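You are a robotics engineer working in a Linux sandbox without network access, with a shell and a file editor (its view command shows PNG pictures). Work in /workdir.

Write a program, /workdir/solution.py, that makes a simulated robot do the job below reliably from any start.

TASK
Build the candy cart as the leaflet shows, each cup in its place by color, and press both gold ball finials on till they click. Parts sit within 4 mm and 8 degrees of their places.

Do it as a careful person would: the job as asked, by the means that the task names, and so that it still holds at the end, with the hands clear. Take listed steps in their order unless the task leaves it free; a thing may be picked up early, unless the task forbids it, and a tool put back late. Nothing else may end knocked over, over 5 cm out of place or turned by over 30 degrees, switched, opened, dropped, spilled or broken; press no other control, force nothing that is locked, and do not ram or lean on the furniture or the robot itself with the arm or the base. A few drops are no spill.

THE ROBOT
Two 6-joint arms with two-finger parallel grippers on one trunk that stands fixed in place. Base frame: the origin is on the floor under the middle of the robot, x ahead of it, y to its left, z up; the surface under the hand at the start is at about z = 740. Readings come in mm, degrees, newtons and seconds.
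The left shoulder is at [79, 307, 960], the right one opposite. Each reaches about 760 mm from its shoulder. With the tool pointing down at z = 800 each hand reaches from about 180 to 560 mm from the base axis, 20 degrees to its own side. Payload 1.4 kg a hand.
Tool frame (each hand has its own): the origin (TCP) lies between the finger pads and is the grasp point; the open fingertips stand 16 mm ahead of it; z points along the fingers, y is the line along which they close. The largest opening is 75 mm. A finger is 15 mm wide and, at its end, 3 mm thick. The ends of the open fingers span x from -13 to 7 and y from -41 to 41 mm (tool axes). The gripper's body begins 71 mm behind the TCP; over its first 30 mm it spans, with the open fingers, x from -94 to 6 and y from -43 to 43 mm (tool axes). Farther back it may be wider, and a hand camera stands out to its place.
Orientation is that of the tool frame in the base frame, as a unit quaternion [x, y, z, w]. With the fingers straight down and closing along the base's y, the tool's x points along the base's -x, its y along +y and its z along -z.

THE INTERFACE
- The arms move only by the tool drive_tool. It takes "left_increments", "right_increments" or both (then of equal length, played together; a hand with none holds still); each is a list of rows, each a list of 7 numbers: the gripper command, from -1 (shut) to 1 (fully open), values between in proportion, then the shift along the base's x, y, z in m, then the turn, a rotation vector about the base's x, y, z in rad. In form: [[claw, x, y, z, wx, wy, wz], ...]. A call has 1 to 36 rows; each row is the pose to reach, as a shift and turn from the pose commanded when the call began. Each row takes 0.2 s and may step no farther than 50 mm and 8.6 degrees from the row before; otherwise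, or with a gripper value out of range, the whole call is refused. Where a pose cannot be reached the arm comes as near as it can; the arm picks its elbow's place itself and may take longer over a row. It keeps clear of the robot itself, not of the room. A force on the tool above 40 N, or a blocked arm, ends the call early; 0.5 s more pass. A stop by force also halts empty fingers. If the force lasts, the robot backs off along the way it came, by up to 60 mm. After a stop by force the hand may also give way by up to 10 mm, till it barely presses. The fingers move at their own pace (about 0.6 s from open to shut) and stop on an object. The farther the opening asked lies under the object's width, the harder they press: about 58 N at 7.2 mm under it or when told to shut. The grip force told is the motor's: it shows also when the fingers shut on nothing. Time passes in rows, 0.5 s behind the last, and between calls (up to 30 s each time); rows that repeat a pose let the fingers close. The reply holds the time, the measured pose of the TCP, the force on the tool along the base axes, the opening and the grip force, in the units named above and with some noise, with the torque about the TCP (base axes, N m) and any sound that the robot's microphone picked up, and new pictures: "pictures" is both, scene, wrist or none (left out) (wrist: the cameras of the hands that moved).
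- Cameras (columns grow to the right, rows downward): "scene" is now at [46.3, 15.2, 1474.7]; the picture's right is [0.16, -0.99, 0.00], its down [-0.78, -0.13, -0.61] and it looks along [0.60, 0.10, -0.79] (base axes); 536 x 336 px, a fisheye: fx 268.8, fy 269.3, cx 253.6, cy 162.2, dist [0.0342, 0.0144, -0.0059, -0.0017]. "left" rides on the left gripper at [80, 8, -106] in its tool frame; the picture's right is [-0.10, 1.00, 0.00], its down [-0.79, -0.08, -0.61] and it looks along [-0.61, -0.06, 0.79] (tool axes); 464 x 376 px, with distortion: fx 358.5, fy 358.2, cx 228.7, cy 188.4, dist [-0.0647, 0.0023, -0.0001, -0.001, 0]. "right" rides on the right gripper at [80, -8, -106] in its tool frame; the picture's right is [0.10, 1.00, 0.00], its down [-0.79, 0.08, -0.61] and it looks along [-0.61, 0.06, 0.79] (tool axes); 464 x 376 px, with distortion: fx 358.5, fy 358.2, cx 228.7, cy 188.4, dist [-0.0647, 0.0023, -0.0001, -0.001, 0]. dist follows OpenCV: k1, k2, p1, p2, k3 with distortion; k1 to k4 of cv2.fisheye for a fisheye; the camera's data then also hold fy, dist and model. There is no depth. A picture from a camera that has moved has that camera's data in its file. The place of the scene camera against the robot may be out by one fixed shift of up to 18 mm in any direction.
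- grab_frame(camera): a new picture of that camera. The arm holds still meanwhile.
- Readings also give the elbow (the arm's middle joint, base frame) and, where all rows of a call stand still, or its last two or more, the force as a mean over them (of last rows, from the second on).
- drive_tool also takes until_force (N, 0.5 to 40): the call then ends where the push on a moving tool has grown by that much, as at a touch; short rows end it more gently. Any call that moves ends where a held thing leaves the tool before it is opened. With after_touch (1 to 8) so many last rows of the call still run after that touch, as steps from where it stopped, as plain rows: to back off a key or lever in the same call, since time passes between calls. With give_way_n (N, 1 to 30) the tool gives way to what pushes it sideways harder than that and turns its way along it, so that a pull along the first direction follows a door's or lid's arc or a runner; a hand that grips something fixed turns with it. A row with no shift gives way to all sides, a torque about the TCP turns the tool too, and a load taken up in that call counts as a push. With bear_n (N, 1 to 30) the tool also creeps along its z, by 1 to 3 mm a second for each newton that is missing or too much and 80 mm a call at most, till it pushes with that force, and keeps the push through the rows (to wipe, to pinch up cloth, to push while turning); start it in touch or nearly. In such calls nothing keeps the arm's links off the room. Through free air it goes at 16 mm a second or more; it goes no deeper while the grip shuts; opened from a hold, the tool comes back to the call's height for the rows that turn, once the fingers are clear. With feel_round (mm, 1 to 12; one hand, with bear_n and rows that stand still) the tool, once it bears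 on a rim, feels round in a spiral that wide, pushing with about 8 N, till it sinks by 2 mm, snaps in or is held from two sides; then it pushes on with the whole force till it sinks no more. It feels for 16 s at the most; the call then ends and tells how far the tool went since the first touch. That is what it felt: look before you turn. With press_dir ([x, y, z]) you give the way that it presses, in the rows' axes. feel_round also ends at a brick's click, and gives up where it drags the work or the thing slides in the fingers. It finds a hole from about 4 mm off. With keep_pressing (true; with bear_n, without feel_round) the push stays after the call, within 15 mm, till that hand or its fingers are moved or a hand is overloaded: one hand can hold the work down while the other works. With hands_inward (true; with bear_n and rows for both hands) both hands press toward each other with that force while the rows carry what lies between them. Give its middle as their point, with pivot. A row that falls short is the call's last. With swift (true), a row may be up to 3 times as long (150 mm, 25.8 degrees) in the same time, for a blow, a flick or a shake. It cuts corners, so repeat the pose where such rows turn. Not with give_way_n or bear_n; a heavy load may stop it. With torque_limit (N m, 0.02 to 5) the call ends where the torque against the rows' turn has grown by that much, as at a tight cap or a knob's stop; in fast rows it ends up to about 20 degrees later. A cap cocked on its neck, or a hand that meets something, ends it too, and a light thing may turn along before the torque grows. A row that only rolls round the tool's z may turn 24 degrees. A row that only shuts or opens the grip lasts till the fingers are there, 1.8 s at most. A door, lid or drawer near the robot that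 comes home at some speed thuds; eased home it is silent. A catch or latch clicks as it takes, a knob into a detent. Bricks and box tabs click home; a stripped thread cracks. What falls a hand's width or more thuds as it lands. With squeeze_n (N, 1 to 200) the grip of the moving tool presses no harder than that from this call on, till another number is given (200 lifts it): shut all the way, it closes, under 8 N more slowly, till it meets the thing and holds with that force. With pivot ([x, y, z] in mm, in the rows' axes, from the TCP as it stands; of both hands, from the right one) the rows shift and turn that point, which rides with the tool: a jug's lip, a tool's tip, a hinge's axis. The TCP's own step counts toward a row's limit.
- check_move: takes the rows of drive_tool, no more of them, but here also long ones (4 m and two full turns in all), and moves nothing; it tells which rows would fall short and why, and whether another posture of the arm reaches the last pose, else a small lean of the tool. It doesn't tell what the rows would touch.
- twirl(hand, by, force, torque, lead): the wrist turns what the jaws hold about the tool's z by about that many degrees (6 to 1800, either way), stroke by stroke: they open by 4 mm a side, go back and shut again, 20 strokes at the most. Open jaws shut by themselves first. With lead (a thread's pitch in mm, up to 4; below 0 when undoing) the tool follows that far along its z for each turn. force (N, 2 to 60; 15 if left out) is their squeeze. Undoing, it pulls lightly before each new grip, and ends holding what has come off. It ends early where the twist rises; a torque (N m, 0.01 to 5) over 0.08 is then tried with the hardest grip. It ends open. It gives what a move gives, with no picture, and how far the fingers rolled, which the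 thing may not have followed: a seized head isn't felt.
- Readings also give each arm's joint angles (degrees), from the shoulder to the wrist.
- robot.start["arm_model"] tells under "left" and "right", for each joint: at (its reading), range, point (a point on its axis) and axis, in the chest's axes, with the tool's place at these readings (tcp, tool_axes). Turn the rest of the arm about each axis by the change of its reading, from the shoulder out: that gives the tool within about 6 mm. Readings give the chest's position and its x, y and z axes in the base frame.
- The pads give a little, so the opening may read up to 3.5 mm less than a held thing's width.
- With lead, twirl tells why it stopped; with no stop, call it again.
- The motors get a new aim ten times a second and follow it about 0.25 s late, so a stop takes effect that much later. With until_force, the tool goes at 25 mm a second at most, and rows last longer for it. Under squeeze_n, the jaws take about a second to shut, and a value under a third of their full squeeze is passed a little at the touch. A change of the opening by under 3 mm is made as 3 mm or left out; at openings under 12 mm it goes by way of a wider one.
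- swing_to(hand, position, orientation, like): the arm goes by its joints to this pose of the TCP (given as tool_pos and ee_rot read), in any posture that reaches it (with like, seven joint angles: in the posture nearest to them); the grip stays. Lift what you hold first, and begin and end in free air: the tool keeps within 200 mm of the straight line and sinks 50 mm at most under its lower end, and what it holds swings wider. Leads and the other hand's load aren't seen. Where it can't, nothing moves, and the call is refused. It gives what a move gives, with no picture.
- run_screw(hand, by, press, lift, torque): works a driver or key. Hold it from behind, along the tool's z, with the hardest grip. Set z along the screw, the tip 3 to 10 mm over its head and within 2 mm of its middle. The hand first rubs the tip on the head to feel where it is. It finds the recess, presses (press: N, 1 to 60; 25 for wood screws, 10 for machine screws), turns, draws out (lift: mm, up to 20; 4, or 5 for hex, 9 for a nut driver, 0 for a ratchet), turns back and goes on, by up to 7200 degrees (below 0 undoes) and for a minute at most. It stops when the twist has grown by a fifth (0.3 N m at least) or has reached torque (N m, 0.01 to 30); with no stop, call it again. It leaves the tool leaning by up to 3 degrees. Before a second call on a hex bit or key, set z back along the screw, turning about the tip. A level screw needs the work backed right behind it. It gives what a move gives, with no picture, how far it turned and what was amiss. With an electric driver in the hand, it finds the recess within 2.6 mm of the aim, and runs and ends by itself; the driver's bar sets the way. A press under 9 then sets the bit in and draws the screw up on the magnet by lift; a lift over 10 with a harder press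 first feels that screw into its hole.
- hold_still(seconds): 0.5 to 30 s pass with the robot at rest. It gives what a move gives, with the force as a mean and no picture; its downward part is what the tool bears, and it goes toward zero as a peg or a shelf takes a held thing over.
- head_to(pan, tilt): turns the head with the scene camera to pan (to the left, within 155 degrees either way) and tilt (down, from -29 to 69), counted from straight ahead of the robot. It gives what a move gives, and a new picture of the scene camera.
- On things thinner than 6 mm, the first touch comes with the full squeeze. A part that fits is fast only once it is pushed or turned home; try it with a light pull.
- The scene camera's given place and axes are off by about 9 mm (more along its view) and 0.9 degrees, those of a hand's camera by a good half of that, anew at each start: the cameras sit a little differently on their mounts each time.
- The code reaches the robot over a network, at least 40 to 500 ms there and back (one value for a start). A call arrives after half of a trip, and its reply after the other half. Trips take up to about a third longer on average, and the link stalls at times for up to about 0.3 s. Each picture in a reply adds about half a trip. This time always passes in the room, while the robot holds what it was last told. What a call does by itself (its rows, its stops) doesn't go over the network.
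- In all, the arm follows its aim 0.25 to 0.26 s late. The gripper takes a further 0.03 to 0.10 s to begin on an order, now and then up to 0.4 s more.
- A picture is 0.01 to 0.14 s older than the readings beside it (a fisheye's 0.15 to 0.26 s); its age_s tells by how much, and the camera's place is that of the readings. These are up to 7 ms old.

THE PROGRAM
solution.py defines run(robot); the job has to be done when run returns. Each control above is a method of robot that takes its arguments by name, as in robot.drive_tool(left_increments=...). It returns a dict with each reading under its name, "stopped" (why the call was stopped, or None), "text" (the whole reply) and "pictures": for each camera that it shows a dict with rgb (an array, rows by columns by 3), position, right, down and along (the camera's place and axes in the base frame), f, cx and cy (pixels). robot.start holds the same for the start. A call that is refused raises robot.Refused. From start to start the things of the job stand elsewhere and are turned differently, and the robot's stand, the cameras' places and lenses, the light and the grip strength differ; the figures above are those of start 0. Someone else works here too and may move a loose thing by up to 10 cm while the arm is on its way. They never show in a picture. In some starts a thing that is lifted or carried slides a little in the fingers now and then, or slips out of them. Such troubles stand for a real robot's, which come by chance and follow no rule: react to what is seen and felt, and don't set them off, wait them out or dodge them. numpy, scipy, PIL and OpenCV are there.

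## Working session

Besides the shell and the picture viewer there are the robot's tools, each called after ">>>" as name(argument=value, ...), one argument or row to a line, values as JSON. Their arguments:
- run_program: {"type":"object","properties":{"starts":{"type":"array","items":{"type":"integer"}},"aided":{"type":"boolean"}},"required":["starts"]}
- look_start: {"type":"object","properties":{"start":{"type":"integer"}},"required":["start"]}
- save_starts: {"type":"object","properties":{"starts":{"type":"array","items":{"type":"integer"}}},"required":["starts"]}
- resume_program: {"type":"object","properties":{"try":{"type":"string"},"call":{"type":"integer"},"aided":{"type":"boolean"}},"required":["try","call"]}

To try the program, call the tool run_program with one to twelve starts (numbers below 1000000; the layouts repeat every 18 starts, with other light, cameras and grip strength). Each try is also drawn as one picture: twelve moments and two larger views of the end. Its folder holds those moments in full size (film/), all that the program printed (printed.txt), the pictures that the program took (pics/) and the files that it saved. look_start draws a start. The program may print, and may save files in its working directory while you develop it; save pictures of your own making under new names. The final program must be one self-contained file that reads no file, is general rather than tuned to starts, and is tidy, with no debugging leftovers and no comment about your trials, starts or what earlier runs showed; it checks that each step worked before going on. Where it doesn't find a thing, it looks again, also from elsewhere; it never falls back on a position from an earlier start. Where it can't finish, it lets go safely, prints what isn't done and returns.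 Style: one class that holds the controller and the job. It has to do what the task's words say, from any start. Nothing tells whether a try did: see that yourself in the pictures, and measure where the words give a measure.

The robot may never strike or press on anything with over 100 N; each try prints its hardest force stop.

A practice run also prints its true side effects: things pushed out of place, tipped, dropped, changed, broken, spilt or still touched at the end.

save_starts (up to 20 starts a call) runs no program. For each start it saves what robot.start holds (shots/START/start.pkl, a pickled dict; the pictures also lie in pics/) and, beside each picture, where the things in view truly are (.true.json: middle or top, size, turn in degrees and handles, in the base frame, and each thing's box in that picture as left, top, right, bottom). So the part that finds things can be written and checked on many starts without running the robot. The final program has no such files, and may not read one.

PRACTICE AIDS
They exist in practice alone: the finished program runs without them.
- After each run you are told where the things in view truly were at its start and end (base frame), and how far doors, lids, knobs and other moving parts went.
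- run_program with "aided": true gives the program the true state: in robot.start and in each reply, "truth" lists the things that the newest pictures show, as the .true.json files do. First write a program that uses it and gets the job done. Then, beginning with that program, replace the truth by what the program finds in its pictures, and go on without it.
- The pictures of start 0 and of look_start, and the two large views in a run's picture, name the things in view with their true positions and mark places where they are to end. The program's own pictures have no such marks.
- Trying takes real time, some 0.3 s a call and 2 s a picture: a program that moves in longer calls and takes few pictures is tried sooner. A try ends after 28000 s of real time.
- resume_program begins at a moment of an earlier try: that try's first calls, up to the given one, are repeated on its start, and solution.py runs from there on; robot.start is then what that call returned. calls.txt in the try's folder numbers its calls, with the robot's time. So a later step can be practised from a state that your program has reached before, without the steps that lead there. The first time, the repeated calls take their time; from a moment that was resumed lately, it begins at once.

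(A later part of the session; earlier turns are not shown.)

```bash
cd /workdir; cat src/q1_belief.py src/q2_move.py
```

```text
# ---------------------------------------------------------------- the job

LINK_DOUBT = [spread(15, (0.3, 0.3, 0.7))] + [spread(0.3, (0.1, 0.1, offset)) for offset in (0.6, 0.8, 2, 2, 2.6)]
DROOP = (0, 0, -1.3, 1.5, 0, 0)
JOLT = spread(0.8, 0.15)
FLOOR = block(3000, 3000, TABLE - 100, TABLE - 1.5)
DETOUR, DEAD_END = 12.0, 60.0
LIFT, WIDE, LOOSE = 24.0, 14.0, 7.0
LARGE = ["leaflet", "rack", "deck", "canopy"]
SMALL = ["stand", "cradle", "teal", "orange", "purple", *NAMES["ball"], *NAMES["pin"]]
PARK = (-60, 230, 990, 0)
SURVEY = {"left": [(-5, 260, 935, -15, 0, 0), (10, 365, 965, 0, -8, 20), (42, 380, 960, 0, 10, -15),
                   (66, 290, 935, -12, 0, 10), (33, 230, 935, -18, -8, -10)],
          "right": [(-25, 225, 935, -18, 0, 10), (-15, 370, 965, 0, -8, 20), (18, 400, 950, 2, 0, -20),
                    (48, 380, 960, 0, 10, 10), (62, 260, 935, -15, 0, 10), (22, 200, 935, -20, 0, -20)]}
AWAY = shift(z=5000)
LAG = np.array([0.26, 0.68, 0.55, 0.33, 0.42, 0.35])
SCATTER = np.array([0.07, 0.07, 0.1, 0.1, 0.05, 0.1])
STIFFNESS = np.array([80, 80, 80, 12, 12, 12]) * 1000.0


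class CartBuilder:
    """Builds the cart.

    Links, cameras and things are nodes of one tree, whose frames a Kalman filter keeps up to date
    from the pictures. So each look both finds things and calibrates the arm that took it.
    """

    def __init__(self, robot):
        self.robot, self.nodes, self.cov = robot, {}, np.zeros((0, 0))
        self.seats, self.ways, self.doubted, self.lost = {}, {}, set(), {}
        self.clicked, self.sited, self.troubles, self.random = set(), False, 0, np.random.default_rng(0)
        self.arms = {hand: make_arm(robot.start, hand) for hand in HANDS}
        for hand, arm in self.arms.items():
            for k, doubt in enumerate(LINK_DOUBT):
                self.add((hand, k), (hand, k - 1) if k else None, arm.mounts[k] @ turn(Z, DROOP[k]), doubt)
            self.add(hand, (hand, 5), arm.mounts[6], JOLT)
            arm.camera = inv(read_tool(robot.start, hand)) @ make_view(robot.start["pictures"][hand]).frame
            self.add((hand, "camera"), hand, arm.camera, spread((3, 3, 6.5), 0.5))
            arm.posture, arm.aim, arm.opening, arm.lag, arm.sag = arm.start, arm.start, 75.0, LAG, np.zeros(6)
            truest = shift(arm.foot[0] + 380, arm.foot[1], 915) @ DOWN
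            self.track(hand, truest)
            self.correct(hand, None, shift(2, 0, -1) @ truest, spread(1.5, 90))
        self.add("beam", None, SAME, spread(0, 0), KINDS["beam"])
        self.note(robot.start)

    # ------------------------------------------------------------ where things are

    def add(self, name, parent, frame, doubt, kind=None):
        """Enters a node, or starts it afresh."""
        slot = self.nodes[name].slot if name in self.nodes else slice(len(self.cov), len(self.cov) + 6)
        self.cov = np.pad(self.cov, (0, max(slot.stop - len(self.cov), 0)))
        self.cov[slot], self.cov[:, slot] = 0, 0
        self.cov[slot, slot] = doubt
        self.nodes[name] = SimpleNamespace(parent=parent, frame=frame, spin=SAME, slot=slot, kind=kind)

    def things(self):
        return [name for name, node in self.nodes.items() if node.kind]

    def lineage(self, name):
        """The nodes from the room down to this one, each with its frame in the base."""
        if name is None:
            return []
        node = self.nodes[name]
        line = self.lineage(node.parent)
        return line + [(node, (line[-1][1] @ line[-1][0].spin if line else SAME) @ node.frame)]

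    def where(self, name, reference=None):
        frame = SAME if name is None else self.lineage(name)[-1][1]
        return frame if reference is None else inv(self.where(reference)) @ frame

    def sensitivity(self, name, reference):
        """How steps of all nodes move one node against another."""
        rows, back = np.zeros((6, len(self.cov))), inv(self.where(name))
        for sign, end in ((1, name), (-1, reference)):
            for node, frame in self.lineage(end):
                rows[:, node.slot] += sign * adjoint(back @ frame)
        return rows

    def doubt(self, name, reference):
        rows = self.sensitivity(name, reference)
        return rows @ self.cov @ rows.T

    def loosen(self, name, doubt):
        self.cov[self.nodes[name].slot, self.nodes[name].slot] += doubt

    def correct(self, name, reference, frame, noise, left=0.0):
        """Takes in a node's measured frame against another; `left` is the doubt that the measurement left over."""
        before = self.doubt(name, reference) + noise
        gain = self.cov @ self.sensitivity(name, reference).T @ inv(before)
        steps = gain @ step_between(self.where(name, reference), frame)
        self.cov -= gain @ (before - left) @ gain.T
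        self.cov = (self.cov + self.cov.T) / 2
        for node in self.nodes.values():
            node.frame = moved(node.frame, steps[node.slot])

    def hand_to(self, name, parent):
        """From now on the thing goes with this parent."""
        node, change = self.nodes[name], np.eye(len(self.cov))
        change[node.slot] = self.sensitivity(name, parent)
        node.frame, node.parent = self.where(name, parent), parent
        self.cov = change @ self.cov @ change.T

    def track(self, hand, tool):
        """Takes in a reading of the tool's frame. What the calibration misses changes as the arm moves."""
        arm, node = self.arms[hand], self.nodes[hand]
        posture = solve(arm, arm.mounts, tool)[0][0]
        kept = np.exp(-norm(posture - arm.posture) / 60)
        node.frame = moved(arm.mounts[6], kept * step_between(arm.mounts[6], node.frame))
        self.cov[node.slot] *= kept
        self.cov[:, node.slot] *= kept
        self.loosen(hand, (1 - kept ** 2) * JOLT)
        arm.posture = posture
        for k, angle in enumerate(posture):
            self.nodes[hand, k].spin = turn(Z, angle)

    def note(self, reply):
        for hand, arm in self.arms.items():
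            self.track(hand, read_tool(reply, hand))
            arm.width = reply[hand + "_width"]
        return reply

    def mounts(self, hand):
        return [self.nodes[hand, k].frame for k in range(6)] + [self.nodes[hand].frame]

    def postures(self, hand, tools):
        return solve(self.arms[hand], self.mounts(hand), tools)

    # ------------------------------------------------------------ moving an arm

    def divide(self, hand, postures, mm, degrees):
        """The postures after the first, with more between them so that no step is longer than given."""
        tools, fine = chain(self.arms[hand].mounts, postures)[:, 6], []
        for k, (a, b) in enumerate(zip(postures, postures[1:])):
            far, turned = gap(tools[k], tools[k + 1])
            count = int(np.ceil(max(far / mm, turned / degrees, np.abs(b - a).max() / degrees, 0.1)))
            fine += list(np.linspace(a, b, count + 1)[1:])
        return fine

    def send(self, hand, aims, **options):
        """Commands joint angles row by row. Returns the last reply, and whether the arm was held up."""
        arm = self.arms[hand]
        aims = self.divide(hand, [arm.aim] + self.divide(hand, [arm.aim] + list(aims), 46, 8), 49, 8.5)
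        for first in range(0, len(aims), 36):
            start, *tools = chain(arm.mounts, [arm.aim] + aims[first:first + 36])[:, 6]
            rows = [[arm.opening / 37.5 - 1, *(tool - start)[:3, 3] / 1000, *turn_vector(tool @ inv(start))] for tool in tools]
            reply = self.note(self.robot.drive_tool(**{hand + "_increments": rows}, pictures="none", **options))
            reply["halted"] = reply["stopped"] or any("out of reach" in key for key in reply)
            arm.aim = arm.posture if reply["halted"] else aims[first:first + 36][-1]
            if reply["halted"]:
                break
        return reply

    def follow(self, hand, postures, pace=40.0, learn=0.3, strain=0):
        """Runs through postures. Each joint that moves is commanded ahead by as much as its friction makes it lag;
        the others are left to their friction. How far they end from their aims is learnt at the given rate."""
        arm = self.arms[hand]
        last, side, run, aims = arm.posture, np.zeros(6), np.zeros(6), []
        for posture in self.divide(hand, [arm.posture] + list(postures), pace, min(7, pace / 4)):
            step = np.where(np.abs(posture - last) > 0.05, posture - last, 0)
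            side, run = np.where(step != 0, np.sign(step), side), np.where(step * run < 0, step, run + step)
            if not aims:
                aims.append(last + arm.sag + 0.6 * side * arm.lag)
            last = last + step
            aims.append(last + arm.sag + side * arm.lag)
        reply = self.send(hand, aims + np.linspace(0, 3, len(aims)).clip(0, 1)[:, None] * strain)
        if not reply["halted"]:
            short = learn * np.clip(last - arm.posture, -2, 2)
            arm.sag = arm.sag + short * np.where(side != 0, 1, 0.5)
            arm.lag = arm.lag + 0.25 * short * side * (np.abs(run) > 1)
        return reply

    def glide(self, hand, tools, pace, learn=0.3, strain=0):
        """Takes the tool through frames in straight lines."""
        frames, last = [], self.where(hand)
        for tool in np.reshape(tools, (-1, 4, 4)):
            step = step_between(last, tool)
            frames += [moved(last, part * step) for part in np.linspace(0, 1, int(norm(step[:3]) / 12) + 2)[1:]]
            last = tool
        postures, room = self.postures(hand, frames)
        self.expect(room.min() > -3, f"the {hand} arm can't reach")
        return self.follow(hand, np.clip(postures, *(self.arms[hand].limits + [0.3, -0.3]).T), pace, learn, strain)

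    def slopes(self, hand, point):
        """How a point on the tool shifts and turns with each joint, per radian."""
        frames = chain(self.mounts(hand), self.arms[hand].posture)[0]
        axes = frames[:6, :3, 2]
        return np.c_[np.cross(axes, carry(frames[6], point) - frames[:6, :3, 3]), axes].T

    def few_joints(self, hand, tool, point, along, span):
        """How far a point on the tool is from where that tool frame would have it, and the surest step to there: each
        joint that moves adds its scatter. A miss along the given direction counts less; a turn about it `span` mm a radian."""
        arm, axial, now = self.arms[hand], np.outer(along, along), self.where(hand)
        weights = block_diag(np.eye(3) - 0.7 * axial, 20 * np.eye(3) + (span - 20) * axial)
        miss = weights @ np.r_[carry(tool, point) - carry(now, point), turn_vector(tool @ inv(now))]
        room, plans = np.minimum(arm.posture - arm.limits[:, 0], arm.limits[:, 1] - arm.posture), []
        for used in list(itertools.product((0, 1), repeat=6))[1:]:
            slopes = np.radians(weights @ self.slopes(hand, point)) * used
            step = np.clip(np.linalg.solve(slopes.T @ slopes + 0.01 * np.eye(6), slopes.T @ miss), -room - 0.3, room + 0.3)
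            plans.append((norm(slopes @ step - miss) ** 2 + norm(slopes * SCATTER) ** 2, step))
        return norm(miss), min(plans, key=lambda plan: plan[0])[1]

    def nudge(self, hand, tool, point, along, play, span=20):
        """Corrects the arm till a point on the tool is within `play` of where that tool frame would have it."""
        for tries in range(7):
            miss, step = self.few_joints(hand, tool, point, along, span)
            if miss < play + 0.06 * tries:
                break
            self.follow(hand, [self.arms[hand].posture + 0.9 * step], learn=0.35)

    def strain(self, hand, point, force):
        """By how much the joints have to be commanded ahead for a point on the tool to push with a force."""
        return np.degrees(force @ self.slopes(hand, point)[:3] / STIFFNESS)

    def set_fingers(self, hand, opening, squeeze=200):
        arm = self.arms[hand]
        arm.opening = float(np.clip(opening, 0, 75))
        return self.send(hand, [arm.aim] * (4 if opening else 8), squeeze_n=squeeze)
```

```bash
cd /workdir; cat src/q3_look.py
```

```text
    # ------------------------------------------------------------ looking

    def snap(self, camera):
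        view = make_view(self.robot.grab_frame(camera=camera)["pictures"][camera])
        view.camera = (camera, "camera")
        if camera in HANDS:
            self.track(camera, view.frame @ inv(self.arms[camera].camera))
            view.valid[int(project(view, carry(self.where(camera, view.camera), SLIDER))[1]):] = False
        elif view.camera not in self.nodes or gap(view.frame, self.where(view.camera))[1] > 5:
            self.add(view.camera, None, view.frame, spread(9, 0.8))
        view.postures = {hand: arm.posture for hand, arm in self.arms.items()}
        return view

    def recall(self, views):
        """Goes through earlier pictures, with the arms as they stood for each."""
        now = {hand: arm.posture for hand, arm in self.arms.items()}
        for view in [*views, None]:
            for hand, posture in (view.postures if view else now).items():
                self.track(hand, chain(self.arms[hand].mounts, posture)[0, 6])
            if view:
                yield view

    def family(self, name):
        """A thing and all things that go with it."""
        return [name] + [member for other in self.things() if self.nodes[other].parent == name for member in self.family(other)]

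    def bodies(self, names, reference):
        bodies = []
        for name in names:
            frame = self.where(name, reference)
            if name in HANDS:
                bodies += [(FINGERS[side], frame @ shift(y=side * self.arms[name].width / 2)) for side in FINGERS]
            else:
                bodies.append((self.nodes[name].kind.mesh, frame))
        return bodies

    def shape(self, name):
        return GRIPPER if name in HANDS else self.nodes[name].kind

    def in_view(self, view, name):
        shape = self.shape(name)
        centre = carry(self.where(name, view.camera), shape.middle)
        return (np.abs(centre[:2]) < centre[2] * view.size / (2 * view.f) + 1.3 * shape.radius).all()

    def scenery(self, view, skip=()):
        """A drawing of what the picture should show, without the skipped things. The arms only hide what is behind them."""
        names = [name for name in (*self.things(), *HANDS) if name not in skip and self.in_view(view, name)]
        drawn = render(view, self.bodies(names, view.camera))
        drawn.names = [name for name in names for _ in range(2 if name in HANDS else 1)]
        for hand in HANDS:
            for point, radius in self.balls(hand):
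                point = carry(inv(self.where(view.camera)), point)
                if radius and point[2] > radius + 15:
                    disc = np.zeros(view.valid.shape, np.uint8)
                    cv2.circle(disc, project(view, point).astype(int).tolist(), int(view.f * radius / point[2]), 1, -1)
                    np.maximum(drawn.near, disc / np.float32(point[2] - radius / 2), out=drawn.near)
        return drawn

    def match(self, view, name, slack=0.0):
        """Fits a thing to a picture. `slack` is doubt to be added for the try."""
        shape, guess = self.shape(name), self.where(name, view.camera)
        centre = carry(guess, shape.middle)
        ray, pixel = guess[:3, :3].T @ unit(centre), norm(centre) / view.f
        size = min(shape.radius, 120) / pixel
        noise = spread(np.hypot(shape.rough, 0.25 * pixel), np.degrees((0.3 + shape.rough / pixel / 2) / size))
        noise[:3, :3] += np.outer(ray, ray) * (np.hypot(0.5, shape.rough / pixel / 2) * norm(centre) / size) ** 2
        cov = self.doubt(name, view.camera) + noise + slack
        search = min(2.5 * np.sqrt(np.trace(cov[:3, :3]) - ray @ cov[:3, :3] @ ray) / pixel, 60)
        twist = cov[3:, 3:] @ ray / np.sqrt(ray @ cov[3:, 3:] @ ray)
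        names = self.family(name) if search > 8 and name not in HANDS else [name]
        parts, behind = self.bodies(names, name), self.scenery(view, names)
        starts = [guess @ turn(k * twist) for k in ((0, -1.2, 1.2) if norm(twist) * size > 4 else (0,))]
        result = max((fit(view, parts, guess, cov, behind, search * (search > 2.5), start) for start in starts), key=merit)
        if search > 8 and result.count:
            result = fit(view, parts, guess, cov, behind, 3, result.frame)
        result.noise, result.needed = noise, max(shape.needs, np.interp(search, (8, 30), (0.3, 0.42)))
        return result

    def observe(self, view, name, slack=0.0):
        """Takes in where a picture shows a thing. True: it was found; False: it is missing; None: the picture can't tell."""
        result = self.match(view, name, slack)
        if result.count < 20:
            return None
        if merit(result) < result.needed:
            return False
        self.loosen(name, slack)
        self.correct(name, view.camera, result.frame, result.noise, result.cov)
        return True

    def shown(self, view):
        """The things that the picture should show, the largest first."""
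        drawn = self.scenery(view)
        owners = np.searchsorted(drawn.firsts, drawn.face[drawn.face > 0], "right") - 1
        areas = np.bincount(owners, minlength=len(drawn.names))
        return [drawn.names[k] for k in np.argsort(-areas) if areas[k] > 60 and drawn.names[k] not in (*HANDS, "beam")]

    def take_in(self, view, skip=()):
        """Takes in all that a picture shows, and notes what it lacks."""
        for name in self.shown(view):
            if name not in skip:
                self.tally(name, self.observe(view, name))
        return view

    def tally(self, name, seen):
        if seen is not None:
            (self.doubted.discard if seen else self.doubted.add)(name)
        return seen

    def rate(self, name, views):
        """The share of a thing's edges that pictures show where it is thought to be, and its fit to each picture."""
        fits = [(self.match(view, name), view) for view in self.recall(views) if self.in_view(view, name)]
        return sum(merit(result) * result.count for result, _ in fits) / (sum(result.count for result, _ in fits) + 3), fits

    def find(self, name, views, area=WORKPLACE, needed=0.38):
        """Searches pictures for a thing that lies loose. If no new place fits better than the old, that one is kept."""
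        node, cov, names = self.nodes[name], self.cov.copy(), self.family(name)
        shape, places = node.kind, []
        sights = [make_sight(view, self.where(view.camera), self.scenery(view, names)) for view in self.recall(views)]
        for rest in shape.rests:
            upright = [turned for turned in rest @ shape.turns @ inv(rest) if turned[2, 2] > 0.999]
            bodies = [(mesh, rest @ frame) for mesh, frame in self.bodies(names, name)]
            period = 360 / len(upright) if len(upright) < 3 else 1
            places += [(score, frame @ rest) for score, frame in sweep(sights, bodies, shape.radius, period, area)]
        before, tried = self.rate(name, views)[0], []
        for score, frame in places:
            if score > max(0.15, 0.65 * max(score for score, _ in places)):
                self.lay(name, frame)
                tried.append((*self.rate(name, views), score, frame))
        edges, fits, _, frame = max(tried, key=lambda place: place[0] + place[2] / 2, default=[0] * 4)
        if edges < max(needed, before + 0.05):
            self.nodes[name], self.cov = node, cov
            return before > 0.35
        self.lay(name, frame, 30, 20)
        self.seats.pop(name, None)
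        fits.sort(key=lambda pair: -pair[0].count * (merit(pair[0]) - 0.3))
        for view in self.recall(view for _, view in fits):
            if view is fits[0][1]:
                self.correct(name, view.camera, fits[0][0].frame, fits[0][0].noise, fits[0][0].cov)
            else:
                self.observe(view, name)
        return True

    def flat_doubt(self, frame, mm, degrees):
        """The doubt of a thing at a frame that may have slid and turned on a level top."""
        level = adjoint(pose(rotation=frame[:3, :3].T))
        return level @ spread((mm, mm, 0.1), (0.05, 0.05, degrees)) @ level.T

    def lay(self, name, frame, mm=4, degrees=4):
        """Takes a thing to lie on the table, at about this frame."""
        self.add(name, None, frame, self.flat_doubt(frame, mm, degrees), KINDS[name.split()[0]])

    def look(self, camera, *names):
        """Takes a picture in, the named things first. Returns what it tells of each of these."""
        self.latest, seen = self.snap(camera), []
        for name in names:
            found = self.observe(self.latest, name)
            if found is False:
                found = self.observe(self.latest, name, self.leeway(name))
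            seen.append(self.tally(name, found))
        self.take_in(self.latest, names)
        return seen

    def leeway(self, name):
        """How far a thing may have slid unnoticed: in the fingers, on the table, or in its seat."""
        parent = self.nodes[name].parent
        if parent in HANDS:
            change = adjoint(self.where(parent, name))
            return change @ spread((4, 0.3, 4), (2, 8, 2)) @ change.T
        return spread(3, 4) if parent else self.flat_doubt(self.where(name), 8, 4)

    def recheck(self):
        """Searches for the things that the last pictures lacked. Tells whether one of them was found elsewhere."""
        names = [name for name in self.layout() if name in self.doubted and self.nodes[name].kind.grips]
        views, before = [self.latest, self.snap("scene")] if names else [], self.layout()
        for name in names:
            edges, fits = self.rate(name, views)
            if edges < self.nodes[name].kind.needs + 0.05 and sum(result.count for result, _ in fits) > 40:
                self.find(name, views, around(self.where(name)), 0.48)
        self.doubted.clear()
        return any(gap(frame, self.where(name))[0] > 10 for name, frame in before.items() if name in names)

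    def stance(self, hand, swing, reach, height, tilt, lean=0, roll=0):
        """A tool frame, given from the arm's foot and mirrored for the right arm."""
        side = 1 if hand == "left" else -1
        return (shift(*self.arms[hand].foot[:2]) @ turn(Z, -side * swing) @ shift(reach, 0, height)
                @ turn(X, side * lean) @ turn(Y, -tilt) @ DOWN @ turn(Z, side * roll))

    def park(self, hand):
        self.go(hand, self.stance(hand, *PARK))

    def scan(self):
        """Pictures of the whole table from both hands. Each search that fails shifts the viewpoints."""
        views = []
        for hand in HANDS:
            self.set_fingers(hand, 75)
            for stance in SURVEY[hand]:
                with contextlib.suppress(RuntimeError):
                    self.go(hand, self.stance(hand, *stance + self.random.normal(0, (5, 15, 0, 4, 3, 10)) * min(self.troubles, 1)))
                    views.append(self.snap(hand))
                    self.observe(views[-1], hand)
            self.park(hand)
        return views

    def survey(self):
        """Looks over the table with all three cameras, and finds the kit."""
        for hand in HANDS:
            self.park(hand)
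        self.note(self.robot.head_to(pan=0, tilt=55))
        views = [self.snap("scene")] + self.scan()
        for name in LARGE + SMALL:
            self.lay(name, AWAY)
        for name, (holder, frame) in PACKED.items():
            self.add(name, holder, frame, spread(0.7, (1, 13 if "wheel" in name else 0.5, 0.5)), KINDS[name.split()[0]])
        for name in LARGE:
            self.find(name, views[:1])
        for view in self.recall(views[1:]):
            self.take_in(view)
        self.lost = {name: None for name in LARGE[1:] + SMALL if not self.find(name, views)}
        self.table = table_outline(make_sight(views[0], self.where(views[0].camera), self.scenery(views[0])))
        self.doubted.clear()

    def circle(self, point):
        """Pictures of a point from up to three sides."""
        views, taken = [], []
        for hand in sorted(HANDS, key=lambda hand: abs(self.arms[hand].foot[1] - point[1])):
            for _, azimuth, tool in self.viewpoints(hand, point, (210, 270), (50, 65)):
                if len(views) < 3 and all(abs(wrap(azimuth - other)) > 50 for other in taken):
                    taken.append(azimuth)
                    with contextlib.suppress(RuntimeError):
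                        self.go(hand, tool)
                        views.append(self.take_in(self.snap(hand), self.lost))
            self.park(hand)
        return views

    def search(self, name):
        """Looks for a thing that isn't where it was thought to be: near there first, then all over the table."""
        last = self.lost[name]
        for hand in HANDS:
            self.park(hand)
        views = [self.take_in(self.snap("scene"), self.lost)]
        if last is not None:
            views += self.circle(np.r_[last[:2, 3], TABLE + 30])
        if last is None or not (self.find_held(name, views) or self.find(name, views, around(last))):
            views += [self.take_in(view, self.lost) for view in self.recall(self.scan())]
            self.expect(self.find(name, views), f"the {name} is nowhere to be seen")
        del self.lost[name]

    def find_held(self, name, views):
        """Looks for a part in the empty holders and seats that take its kind."""
        part, node, cov = name.split()[0], self.nodes[name], self.cov.copy()
        places = [(place.base, place.frame) for place in LEAFLET.get(part, ())]
        for base, frame in places + [PACKED[other] for other in NAMES.get(part, ()) if other in PACKED]:
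            if all(gap(frame, self.where(other, base))[0] > 15 for other in NAMES[part] if other != name):
                self.add(name, base, frame, spread(2, (3, 13 if part == "wheel" else 3, 3)), node.kind)
                if self.rate(name, views)[0] > 0.48 and any([self.observe(view, name) for view in self.recall(views)]):
                    return True
        self.nodes[name], self.cov = node, cov
        return False
```

```bash
cd /workdir; cat src/q4_plan.py
```

```text
    # ------------------------------------------------------------ planning

    def outline(self, hand, postures, opening=None):
        """Balls that enclose an arm at these postures, and its gripper at an opening: their places and their radii."""
        frames = chain(self.mounts(hand), postures)
        parts = [(carry_all(frames[:, link], place[None]), [radius]) for link, place, radius in self.arms[hand].balls]
        if opening is not None:
            places, radii = gripper_balls(round(opening))
            parts.append((carry_all(frames[:, 6], places), radii))
        return np.concatenate([points for points, _ in parts], 1), np.concatenate([radii for _, radii in parts])

    def balls(self, hand):
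        points, radii = self.outline(hand, self.arms[hand].posture, self.arms[hand].width)
        return list(zip(points[0], radii))

    def layout(self):
        """The frames of all things that no hand holds."""
        held = [member for hand in HANDS for member in self.family(hand)]
        return {name: self.where(name) for name in self.things() if name not in held}

    def blocks(self, layout, skip=None):
        return [FLOOR] + [(frame @ place, size) for name, frame in layout.items() if name != skip
                          for place, size in self.nodes[name].kind.blocks]

    def inland(self, points):
        """For each row of points, how far they keep inside the table's edges."""
        return (points[..., :2] @ self.table[:, :2].T + self.table[:, 2]).min((1, 2))

    def options(self, hand, name, frame, out, layout, play):
        """The cost of each grip at each turn of a thing at a frame, where it is to be taken or left."""
        shape, blocks = self.nodes[name].kind, self.blocks(layout, name)
        stations = grip_stations(shape, frame, out)
        postures, room = self.postures(hand, stations)
        costs = penalty(room.reshape(stations.shape[:3]).min(2)) + [[grip.cost / 2] for grip in shape.grips]
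        costs += penalty(clearance(carry(frame, shape.hull) + [[out], [out + 35 * Z]], 0, blocks[1:]).min() - 2) / 4
        costs += crowding(shape, frame, stations, blocks, play, np.isfinite(costs))
        costs += self.random.random(costs.shape) * min(self.troubles // 2, 2)
        good = np.isfinite(costs)
        postures = postures.reshape(*costs.shape, 5, 6)[good][:, ::2].reshape(-1, 6)
        costs[good] += penalty(clearance(*self.outline(hand, postures), blocks).reshape(-1, 3).min(1))
        return costs

    def takes(self, name, layout):
        """The costs for each hand to take a thing, and the packed part that the other hand has to lift for that, if any."""
        near = [other for other in PACKED if other in layout and other not in (name, *self.seats) and gap(layout[other], layout[name])[0] < 100]
        for blocker in [None] + near:
            rest = {other: frame for other, frame in layout.items() if other != blocker}
            costs = {hand: self.options(hand, name, layout[name], LIFT * Z, rest, WIDE) for hand in HANDS}
            for hand in HANDS if blocker else ():
                costs[hand] += self.options(OTHER[hand], blocker, layout[blocker], LIFT * Z, layout, WIDE).min()
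            if any(np.isfinite(cost).any() for cost in costs.values()):
                break
        return costs, blocker

    def best_way(self, name, goal, out, layout, hands=HANDS):
        """The best way to bring a thing to a goal in one grip."""
        shape, best = self.nodes[name].kind, SimpleNamespace(cost=np.inf)
        costs, blocker = self.takes(name, layout)
        for hand in hands:
            leave = self.options(hand, name, goal, out, layout, LOOSE) if np.isfinite(costs[hand]).any() else costs[hand]
            for grip, takes, leaves in zip(shape.grips, costs[hand], leave):
                if takes.min() + leaves.min() < best.cost:
                    taken, left = shape.turns[takes.argmin()], shape.turns[leaves.argmin()]
                    best = SimpleNamespace(cost=takes.min() + leaves.min(), hand=hand, name=name, grip=grip, cameras=[hand],
                                           hold=taken @ grip.frame, turned=left @ inv(taken), blocker=blocker)
        return best

    def way_to(self, name, place, layout):
        base = layout.get(place.base, SAME)
        return self.best_way(name, base @ place.frame, base[:3, :3] @ place.out, layout)

    def effort(self, name, place, layout):
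        """The cost of fitting a part, if need be by setting it down on the way."""
        cost, goal = self.way_to(name, place, layout).cost, layout[place.base] @ place.frame
        if np.isfinite(cost) or name in PACKED:
            return min(cost, DEAD_END)
        take = min(costs.min() for costs in self.takes(name, layout)[0].values())
        leave = min(self.options(hand, name, goal, place.out, layout, LOOSE).min() for hand in HANDS)
        return min(take + DETOUR + leave, DEAD_END)

    def pairing(self, names, seats, layout):
        """Shares like parts among their seats: the cost, and the pairs (name, seat) in their best order."""
        plans = []
        for order in itertools.permutations(names):
            cost, then = 0, dict(layout)
            for name, place in zip(order, seats):
                cost += self.effort(name, place, then)
                then[name] = then[place.base] @ place.frame
            plans.append((cost, list(zip(order, seats))))
        return min(plans, key=lambda plan: plan[0])

    def site_costs(self, sites, part, seats, cart, layout):
        """What a step of the leaflet would cost in reach, with the deck at each of the sites."""
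        shape, names = KINDS[part], NAMES.get(part, [part])
        table = np.full((len(sites), len(names), len(seats)), DEAD_END)
        takes = [self.takes(name, layout)[0] for name in names]
        cap = np.inf if part == "deck" or names[0] in PACKED else DETOUR
        takes = {hand: np.minimum([take[hand].min(1) for take in takes], cap) for hand in HANDS}
        for k, place in enumerate(seats):
            frame = cart.get(place.base, shift(z=TABLE + 66)) @ place.frame
            stations = grip_stations(shape, frame, place.out)
            snug = crowding(shape, frame, stations, self.blocks(cart), LOOSE)
            for hand, take in takes.items():
                grips, turns = np.nonzero(np.isfinite(snug) & np.isfinite(take).any(0)[:, None])
                if len(grips):
                    room = self.postures(hand, sites[:, None, None] @ stations[grips, turns][:, 2::2])[1]
                    costs = penalty(room.reshape(len(sites), -1, 2).min(2)) + snug[grips, turns]
                    table[:, :, k] = np.minimum(table[:, :, k], (costs[:, None] + take[:, grips]).min(2))
            cart[names[k]] = frame
        return np.minimum(np.einsum("kii->k", table), np.einsum("kii->k", table[:, ::-1]))

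    def site_room(self, sites, layout):
        """What it would cost in room to stand the deck at each of the sites, by the time that each part is taken."""
        rims = [carry(place.frame @ pose(part * place.out), KINDS["wheel"].hull) for place in LEAFLET["wheel"] for part in (0, 0.5, 1)]
        bare, wheeled = KINDS["deck"].hull, np.vstack(rims[::3] + [KINDS["deck"].hull])
        swept, wheeled = [carry_all(sites @ shift(z=TABLE + 66), points[np.unique(np.round(points / 12), axis=0, return_index=True)[1]])
                          for points in (np.vstack(rims + [bare]), wheeled)]
        costs = 3 * penalty(clearance(swept, 0, self.blocks(layout, "deck")[1:]) - 5)
        costs += 3 * penalty(self.inland(carry_all(sites, np.array([(x, y, 0) for x in (-90, 90) for y in (-45, 45)]))) - 20)
        columns = [(shift(*layout[name][:2, 3], TABLE) @ turn(Z, heading(layout[name])) @ shift(z=100), [a, b, 100, radius, 0])
                   for part, (a, b, radius) in ROOM.items() for name in NAMES[part] if name in layout]
        return costs + np.interp(clearance(wheeled, 0, columns), (0, 10, 30), (DEAD_END, 4, 0))

    def choose_site(self):
        """The place for the deck from which the arms reach all seats best. None: where it stands."""
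        layout, high = self.layout(), shift(z=TABLE + 66)
        here = shift(*layout["deck"][:2, 3]) @ turn(Z, heading(layout["deck"]))
        sites = np.array([here] + [shift(x, y) @ turn(Z, yaw) for x in range(270, 560, 20) for y in range(-140, 200, 20) for yaw in range(0, 360, 15)])
        costs, cart = self.site_room(sites, layout), {}
        for part, seats in {"deck": [seat(SAME, LIFT)], **LEAFLET}.items():
            alive = np.flatnonzero(costs < costs.min() + 0.8 * DEAD_END)
            costs[np.setdiff1d(np.arange(len(sites)), alive)] = np.inf
            costs[alive] += self.site_costs(sites[alive], part, seats, cart, layout) * ((alive > 0) | (part != "deck"))
        tried = []
        while len(tried) < 16 and np.isfinite(costs.min()) and sum(cost < costs.min() + 8 for cost, _ in tried) < 2:
            site = sites[costs.argmin()]
            costs[(norm(sites[:, :3, 3] - site[:3, 3], axis=1) < 25) & (sites[:, :2, 0] @ site[:2, 0] > 0.9)] = np.inf
            site = None if np.allclose(site, here) else site @ high
            tried.append((self.rehearse(site, layout), site))
        return min(tried, key=lambda pair: pair[0], default=(0, None))[1]

    def rehearse(self, site, layout):
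        """The cost of the whole job, with the deck first moved to a site."""
        cost, layout = 0, dict(layout)
        if site is not None:
            cost, layout["deck"] = self.best_way("deck", site, LIFT * Z, layout).cost, site
        for part, seats in LEAFLET.items() if np.isfinite(cost) else ():
            more, pairs = self.pairing(NAMES[part], seats, layout)
            layout.update({name: layout[place.base] @ place.frame for name, place in pairs})
            cost += more
        return cost

    def load(self, hand):
        """The thing in a hand, or None."""
        return next((name for name in self.things() if self.nodes[name].parent == hand), None)

    def obstacles(self, hand, puff=10):
        """All that an arm has to keep away from, with the other arm taken to be thicker by `puff`."""
        things = {name: self.where(name) for name in self.things() if name not in self.family(hand)}
        return self.blocks(things) + [(pose(point), [0, 0, 0, 0, radius + puff]) for point, radius in self.balls(OTHER[hand]) if radius]

    def viewpoints(self, hand, point, distances, elevations):
        """Tool frames from which the hand's camera has a free sight of a point, as (cost, azimuth, frame)."""
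        sights = np.array(list(itertools.product(range(0, 360, 15), elevations, distances)))
        cameras = np.array([pose(point) @ turn(Z, azimuth) @ turn(Y, down) @ shift(-distance) for azimuth, down, distance in sights])
        tools = cameras @ turn(Y, -66) @ DOWN @ pose(-self.arms[hand].camera[:3, 3])
        postures, room = self.postures(hand, tools)
        costs, arm = penalty(room - 2), self.obstacles(hand, 0)[-sum(radius > 0 for _, radius in self.balls(OTHER[hand])):]
        good = np.isfinite(costs)
        lines = point + np.linspace(0.25, 1, 12)[:, None] * (cameras[good, None, :3, 3] - point)
        costs[good] += 4 * penalty(self.margins(hand, postures[good], self.obstacles(hand, 25)) - 15) + 8 * penalty(clearance(lines, 0, arm))
        return [(costs[k], sights[k, 0], tools[k]) for k in np.argsort(costs) if np.isfinite(costs[k])]

    def margins(self, hand, postures, blocks):
        """How far an arm and its load keep from blocks at these postures; a cup may not tip, either."""
        arm, name = self.arms[hand], self.load(hand)
        free = clearance(*self.outline(hand, postures, max(arm.opening, arm.width)), blocks)
        if name:
            shape, frames = self.nodes[name].kind, chain(self.mounts(hand), postures)[:, 6] @ self.where(name, hand)
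            free = np.minimum(free, clearance(carry_all(frames, shape.hull), 0, blocks))
            free[frames[:, 2, 2] < np.cos(np.radians(shape.tips))] = -FAR
        return free

    def route(self, hand, goal, margin):
        """Postures that lead to a goal and keep a margin from everything, or None."""
        arm, blocks = self.arms[hand], self.obstacles(hand)
        line, vias = chain(self.mounts(hand), np.linspace(arm.posture, goal, 5))[:, 6], []
        for tool, up, back, tip in itertools.product(line, (0, 25, 60, 110, 170), (0, 60, 140), (0, 18, 40)):
            outward = unit([*(tool[:2, 3] - arm.foot[:2]), 0])
            vias.append(pose(tool[:3, 3] + up * Z - back * outward) @ turn(np.cross(outward, Z), tip) @ pose(rotation=tool[:3, :3]))
        vias += [shift(x, y, 10) @ tool for tool in line[::4] for x, y in ring(40, count=6)]
        vias, room = self.postures(hand, vias + list(line[::4] @ shift(z=-30)))
        vias, at_ends = vias[room > 2], self.margins(hand, np.array([arm.posture, goal]), blocks)

        def clear(postures):
            away = norm(chain(self.mounts(hand), postures)[:, 6, None, :3, 3] - line[::4, :3, 3], axis=2)
            return self.margins(hand, postures, blocks) > np.minimum((np.minimum(at_ends, 12) - 2 + away / 5).min(1), margin)

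        stops = np.vstack([arm.posture, goal, vias[clear(vias)] if len(vias) else vias])
        lengths = norm((stops[:, None] - stops) * [1, 1, 1, 0.6, 0.5, 0.3], axis=2) + 5
        checked = set()
        while len(checked) < 400:
            before, path = dijkstra(lengths, indices=0, return_predecessors=True)[1], [1]
            if before[1] < 0:
                break
            while path[0]:
                path.insert(0, before[path[0]])
            for a, b in zip(path, path[1:]):
                if (a, b) not in checked and not clear(np.array(self.divide(hand, stops[[a, b]], 12, 3))).all():
                    lengths[a, b] = lengths[b, a] = np.inf
                checked.add((a, b))
            if np.isfinite(lengths[path[:-1], path[1:]]).all():
                return stops[path[1:]]
        return None

    def go(self, hand, tool):
        """Takes the tool to a frame, round whatever is in the way."""
        (goal,), (room,) = self.postures(hand, tool)
        for margin in (25, 12, 6) if room > 0 else ():
            path = self.route(hand, goal, margin)
            if path is not None:
                self.expect(not self.follow(hand, np.repeat(path, 2, axis=0))["halted"], f"the {hand} arm was held up")
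                return
        self.expect(False, f"the {hand} arm has no free way")
```

```bash
cd /workdir; cat src/q5_hand.py src/q6_job.py
```

```text
    # ------------------------------------------------------------ taking and leaving

    def expect(self, condition, trouble):
        if not condition:
            raise RuntimeError(trouble)

    def spot(self, hand, name):
        """Looks at a thing that the hand is about to take."""
        if not self.look(hand, name)[0]:
            self.lost[name] = self.where(name)
        self.expect(name not in self.lost, f"the {name} isn't where it was")
        self.expect(not self.recheck(), f"something near the {name} has moved")
        return self.where(name)

    def take(self, way, lift=LIFT * Z):
        """Grips a thing and lifts it free."""
        hand, name, grip, node = way.hand, way.name, way.grip, self.nodes[way.name]
        if way.blocker:
            self.take(self.best_way(way.blocker, self.where(way.blocker), LIFT * Z, self.layout(), [OTHER[hand]]))
        self.make_room(hand)
        self.set_fingers(hand, grip.width + WIDE)
        self.go(hand, self.where(name) @ way.hold @ shift(z=-grip.depth - HOVER))
        self.loosen(name, self.flat_doubt(self.where(name), 0.5, 0.3))
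        tool = self.spot(hand, name) @ way.hold
        self.glide(hand, tool @ shift(z=-grip.depth - 3), 6)
        self.nudge(hand, tool @ shift(z=-grip.depth - 3), (0, 0, 8), tool[:3, 2], 1.2)
        tool = self.spot(hand, name) @ way.hold
        self.glide(hand, tool, 4, 0)
        self.nudge(hand, tool, (0, 0, 8), tool[:3, 2], 0.7)
        self.set_fingers(hand, 0, node.kind.squeeze)
        if not self.holds(way):
            self.lost[name] = self.where(name)
            self.draw_back(way, WIDE)
        self.expect(name not in self.lost, f"the fingers missed the {name}")
        way.origin = seat(self.where(name, node.parent), 11 if node.parent else 0, base=node.parent, span=1)
        self.ways[hand] = way
        self.hand_to(name, hand)
        self.loosen(name, spread(0.7, 1))
        self.centre(way)
        self.glide(hand, pose(lift) @ self.where(hand), 5)
        self.check_hold(way)
        self.look(hand, name)

    def holds(self, way):
        return abs(self.arms[way.hand].width + 1 - way.grip.width) < 3

    def check_hold(self, way):
        self.expect(self.holds(way), f"the {way.name} slipped out of the fingers")

    def centre(self, way):
        """Takes in that the fingers hold a thing between them, and flat if it has flat faces."""
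        step = step_between(SAME, self.where(way.name, way.hand) @ way.hold)
        flat = self.nodes[way.name].kind.flat
        frame = moved(SAME, step * [1, 0, 1, 1 - flat, 1, 1 - flat]) @ inv(way.hold)
        noise = spread((50, 0.15, 50), (0.3, 30, 0.3) if flat else 30)
        self.correct(way.name, way.hand, frame, adjoint(way.hold) @ noise @ adjoint(way.hold).T)

    def aim(self, way, place, out=0.0, aside=SAME):
        """The tool frame that holds a thing so far out of its seat."""
        return self.where(place.base) @ pose(out * place.way) @ place.frame @ aside @ way.turned @ self.where(way.hand, way.name)

    def seek(self, way, place, start, end, size, phase=0):
        """Moves the thing along its way in. It swings to and fro by `size`, so that it drops in as it passes the mouth."""
        goals = []
        for part in np.linspace(0, 1, 33 if size else 2):
            swing, other = np.sin(part * 8 * np.pi), np.sin(part * 5 * np.pi + phase)
            if len(self.nodes[way.name].kind.turns) > 2:
                aside = pose(carry(aligning(Z, place.way) @ turn(Z, 270 * part + 57 * phase), size * swing * X))
            else:
                aside = shift(0.3 * size * other, size * swing) @ turn(Z, size * other * 8 / place.span)
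            goals.append(self.aim(way, place, start + part * (end - start), aside))
        self.glide(way.hand, goals[0 if size else 1:], 10 if size else 2.5, 0)
        return self.offset(way.name, place)[0] if place.way[2] and len(way.cameras) == 1 else self.review(way, place, 3)

    def nearest_turn(self, name, place):
        """Of the turns that leave a thing unchanged, the one that brings it nearest to its seat's frame."""
        turns = self.nodes[name].kind.turns
        return turns[np.einsum("kij,ij->k", (self.where(name, place.base) @ turns)[:, :3, :3], place.frame[:3, :3]).argmax()]

    def offset(self, name, place):
        """How far a thing is out of its seat along its way in and across it, and by how many degrees it is turned."""
        frame = self.where(name, place.base) @ self.nearest_turn(name, place)
        miss, twist = frame[:3, 3] - place.frame[:3, 3], np.degrees(turn_vector(inv(place.frame) @ frame))
        return miss @ place.way, norm(np.cross(miss, place.way)), norm(twist * self.nodes[name].kind.shows)

    def anchor(self, name, place):
        """Takes in that a thing has gone into its seat, which leaves it little play."""
        noise = spread(0.5 + 1.5 * np.abs(place.way), 2 + 90 * (1 - self.nodes[name].kind.shows))
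        if self.nodes[name].parent in HANDS:
            self.loosen(name, self.leeway(name) / 16)
        self.correct(name, place.base, place.frame @ inv(self.nearest_turn(name, place)), noise)

    def review(self, way, place, slide):
        """Looks at the thing in the hand and at its base, after a touch that may have moved either."""
        self.check_hold(way)
        self.loosen("deck", self.flat_doubt(self.where("deck"), slide, slide / 2))
        self.loosen(way.name, spread(0.3, 0.5))
        self.centre(way)
        for camera in way.cameras:
            self.look(camera, place.base, way.name)
        if way.name == "canopy" and place.base == "deck":
            a, b = sorted((carry(self.where(name, "deck"), (0, 0, 124)) for name in NAMES["upright"]), key=lambda dowel: dowel[0])
            place.frame = shift(*(a + b)[:2] / 2, place.frame[2, 3]) @ aligning(X, (b - a) * [1, 1, 0])
        return self.offset(way.name, place)[0]

    def view_from_side(self, hand, frame, side=0):
        """Takes the hand to where it looks at a frame across its x axis, if it can; from the robot's left if `side` is 1."""
        def cost(view):
            across = np.cos(np.radians(view[1] - heading(frame)))
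            return view[0] + 2 * across ** 2 + 2 * view[2][2, 2] ** 2 + side * np.sin(np.radians(view[1]))

        for _, _, tool in sorted(self.viewpoints(hand, frame[:3, 3], (250, 290, 330), (10, 20, 30, 45)), key=cost)[:3]:
            with contextlib.suppress(RuntimeError):
                self.go(hand, tool)
                return True
        return False

    def watch(self, way, place):
        """Brings the free hand to where it sees the seat from the side."""
        hand, mouth = OTHER[way.hand], self.where(place.base) @ place.frame
        if not self.load(hand):
            self.set_fingers(hand, 75)
            if self.view_from_side(hand, mouth @ shift(z=-30 * (way.name == "canopy"))):
                way.cameras = [way.hand, hand]

    def line_up(self, way, place):
        """Holds the thing just before the mouth of its seat."""
        hand, out = way.hand, self.where(place.base)[:3, :3] @ place.way
        self.glide(hand, self.aim(way, place, place.depth + 3), 4)
        for _ in range(2):
            self.review(way, place, 0.5)
            far = self.offset(way.name, place)[1] > 2
            self.nudge(hand, self.aim(way, place, place.depth + 2.2), self.where(way.name, hand)[:3, 3], out, place.play, place.span)
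            if not far:
                break

    def push_home(self, way, place, out):
        """Pushes a thing that has entered its seat to the end, and jiggles it where it catches."""
        if way.name in NAMES["ball"]:
            return self.press(way, place)
        for size in (0, 0, 1.5, 1.5):
            if out > 1.2:
                out = self.seek(way, place, out, -2, size)
        return self.review(way, place, 1.5) < 2.2

    def insert(self, way, place):
        """Brings the thing in the hand into its seat."""
        hand, name, place = way.hand, way.name, copy.copy(place)
        self.go(hand, self.aim(way, place, place.depth + 10))
        self.loosen(name, self.leeway(name) / 16)
        if name == "canopy":
            self.watch(way, place)
        self.review(way, place, 0.5)
        if self.doubted - set(NAMES["wheel"]) and self.recheck():
            self.expect(self.next_seats()[0] == name.split()[0] or place.base not in ("deck", "canopy"), "a part has come off")
            self.go(hand, self.aim(way, place, place.depth + 10))
        for attempt, size in enumerate((0, 0, 1.5, 0, 2.5, 1.5, 0, 3.5, 1.5, 3.5)):
            if attempt == 4:
                self.watch(way, place)
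            self.line_up(way, place)
            out = self.seek(way, place, place.depth + 1.5, place.depth - 4, size, attempt)
            slant = place.span * abs(place.way @ self.where(name, place.base)[:3, :3] @ place.length)
            if out + slant < place.depth - 1.2 and self.push_home(way, place, out):
                return self.anchor(name, place)
            back = place.depth + 4 - self.offset(name, place)[0]
            self.glide(hand, pose(back * self.where(place.base)[:3, :3] @ place.way) @ self.where(hand), 4, 0)
        self.expect(False, f"the {name} won't go in")

    def press(self, way, place):
        """Presses the thing in the hand straight down, harder and harder, till it clicks."""
        hand, arm = way.hand, self.arms[way.hand]
        point, start, rest = self.where(way.name, hand)[:3, 3], self.where(hand), arm.posture + arm.sag
        for force in range(3, 37, 3):
            slopes = self.slopes(hand, point)
            reply = self.send(hand, np.linspace(arm.aim, rest - np.degrees(force * slopes[2] / STIFFNESS), 4)[1:])
            now = self.where(hand)
            self.robot.log('   press', force, reply[hand + '_ft_force'], carry(now, point) - carry(start, point), np.degrees(turn_vector(now @ inv(start))))
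            if reply.get("heard") or reply["halted"]:
                break
            miss = np.r_[(carry(start, point) - carry(now, point)) * [1, 1, 0], turn_vector(start @ inv(now))]
            rest = rest + 0.6 * np.degrees(np.linalg.solve(slopes, miss))
        self.send(hand, np.linspace(arm.aim, arm.posture + arm.sag, 6)[1:])
        if any(sound in reply.get("heard", "") for sound in ("snap", "click")):
            self.clicked.add(way.name)
        return way.name in self.clicked

    def draw_back(self, way, play):
        self.set_fingers(way.hand, way.grip.width + play)
        self.glide(way.hand, self.where(way.hand) @ shift(z=-way.grip.depth - HOVER), 5, 0)

    def leave(self, way, base):
        """Lets go of a thing, and draws the hand back."""
        self.follow(way.hand, [self.arms[way.hand].posture], learn=0)
        self.hand_to(way.name, base)
        del self.ways[way.hand]
        self.draw_back(way, LOOSE)
        self.loosen("deck", self.flat_doubt(self.where("deck"), 1, 0.5))
        self.loosen(way.name, spread(1, (1.5, 13 if "wheel" in way.name else 1.5, 1.5)))

    def put(self, way, place):
        """Leaves the thing in the hand in a seat or on the table, and looks whether it stays there."""
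        hand, name = way.hand, way.name
        self.make_room(hand)
        if place.base:
            self.insert(way, place)
        else:
            self.go(hand, self.aim(way, place, LIFT))
            self.check_hold(way)
            self.look(hand, name)
            self.glide(hand, self.aim(way, place, -1.5), 3, 0)
        self.leave(way, place.base)
        if not place.base:
            self.lay(name, place.frame @ way.turned, 3, 2)
        if not any([self.look(camera, *filter(None, (place.base, name)))[-1] for camera in way.cameras]):
            self.lost[name] = self.where(name)

    def make_room(self, hand):
        other = OTHER[hand]
        if gap(self.where(other), self.stance(other, *PARK))[0] > 30:
            self.park(other)

    # ------------------------------------------------------------ the steps

    def sits(self, name, place):
        out, aside, turned = self.offset(name, place)
        return self.nodes[name].parent == place.base and abs(out) < 3 and aside < 4.5 and turned < 7

    def next_seats(self):
        """The first step of the leaflet that isn't done: its kind of part, the parts left, and their seats."""
        for part, seats in LEAFLET.items():
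            for name, (k, place) in itertools.product(NAMES[part], enumerate(seats)):
                if name not in self.seats and name not in self.lost and self.sits(name, place) and (part != "ball" or name in self.clicked):
                    self.seats[name] = k
            names = [name for name in NAMES[part] if name not in self.seats]
            if names:
                return part, names, [place for k, place in enumerate(seats) if k not in map(self.seats.get, NAMES[part])]
        return None, [], []

    def fit_part(self, name, place):
        way = self.way_to(name, place, self.layout())
        if np.isinf(way.cost):
            return self.move_nearer(name, place)
        started = self.nodes[name].parent == place.base and self.offset(name, place)[1] < 5
        self.take(way, self.where(place.base)[:3, :3] @ place.out if started else LIFT * Z)
        self.put(way, place)
        self.expect(name in self.lost or self.sits(name, place), f"the {name} doesn't sit right")

    def free_spots(self, name):
        """Places on free parts of the table for a thing that lies as it does now. A pin stands only in a hole."""
        frame, shape = self.where(name), self.nodes[name].kind
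        holes = PIN_HOLES if name in NAMES["pin"] else []
        spots = self.random.uniform((220, -360, 0), (520, 360, 0), (1500, 3))
        rims = spots[:, None] + at_height(np.vstack([ring(part * (shape.radius + 15), count=12) for part in (0, 0.5, 1)]), TABLE + 10)
        room = np.minimum(clearance(rims, 0, self.blocks(self.layout(), name)[1:]), self.inland(rims) - 20)
        centred = pose(-carry(frame, shape.middle) * [1, 1, 0] + (TABLE - carry(frame, shape.mesh.points)[:, 2].min()) * Z) @ frame
        spots = [seat(pose(spot) @ turn(Z, self.random.uniform(0, 360)) @ centred, 0, base=None) for spot in spots[room > 12][:200]]
        return holes + spots * (self.nodes[name].parent is None and not (holes and frame[2, 2] > 0.9))

    def move_nearer(self, name, place):
        """Sets a part down where an arm can take it to its seat, or a pin at least to a hole."""
        layout, plans = self.layout(), []
        for spot in self.free_spots(name):
            if sum(cost < DETOUR for cost, _, _ in plans) < 5:
                onward = self.way_to(name, place, {**layout, name: layout.get(spot.base, SAME) @ spot.frame}).cost
                way = self.way_to(name, spot, layout) if np.isfinite(onward) else SimpleNamespace(cost=np.inf)
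                plans.append((way.cost + onward, way, spot))
        cost, way, spot = min(plans, key=lambda plan: plan[0], default=(np.inf, None, None))
        if np.isinf(cost) and name in NAMES["pin"] and place.base == "deck" and self.nodes[name].parent is None:
            return self.move_nearer(name, PIN_HOLES[0])
        self.expect(np.isfinite(cost), f"no arm can fit the {name}")
        self.take(way)
        self.put(way, spot)

    def move_deck(self):
        """Stands the bare deck where the arms can reach all its seats."""
        site = self.choose_site()
        if site is not None:
            way = self.best_way("deck", site, LIFT * Z, self.layout())
            self.expect(np.isfinite(way.cost), "no arm can move the deck")
            self.take(way)
            self.put(way, seat(site, 0, base=None))
        self.sited = True

    def tidy_up(self):
        """Puts back what the hands still hold, and searches for what is lost."""
        for hand, way in list(self.ways.items()):
            if not self.holds(way):
                self.lost[way.name] = self.where(way.name)
                self.lay(way.name, AWAY)
                del self.ways[hand]
        for way in list(self.ways.values()):
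            way.turned, way.cameras = SAME, [way.hand]
            self.put(way, way.origin)
        for name in list(self.lost):
            self.search(name)

    def inspect(self):
        """Looks at the finished cart from its sides, and tells whether a part has to be fitted again."""
        for side, hand in enumerate(HANDS):
            self.make_room(hand)
            self.set_fingers(hand, 75)
            if self.view_from_side(hand, self.where("deck") @ shift(z=50), 1 - 2 * side):
                self.look(hand, "deck")
                self.recheck()
        self.seats = {name: k for name, k in self.seats.items() if self.sits(name, LEAFLET[name.split()[0]][k])}
        return self.next_seats()[0] is not None

    def step(self):
        """Does the next thing that is to be done, and tells whether there was one."""
        self.tidy_up()
        part, names, seats = self.next_seats()
        if not self.sited:
            self.move_deck()
        elif part:
            self.fit_part(*self.pairing(names, seats, self.layout())[1][0])
        else:
            return self.inspect()
        return True

    def build(self):
        self.survey()
        while self.troubles < 6:
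            try:
                if not self.step():
                    break
                self.troubles = 0
            except RuntimeError as trouble:
                print(trouble)
                self.troubles += 1
        for hand in HANDS:
            self.park(hand)
```

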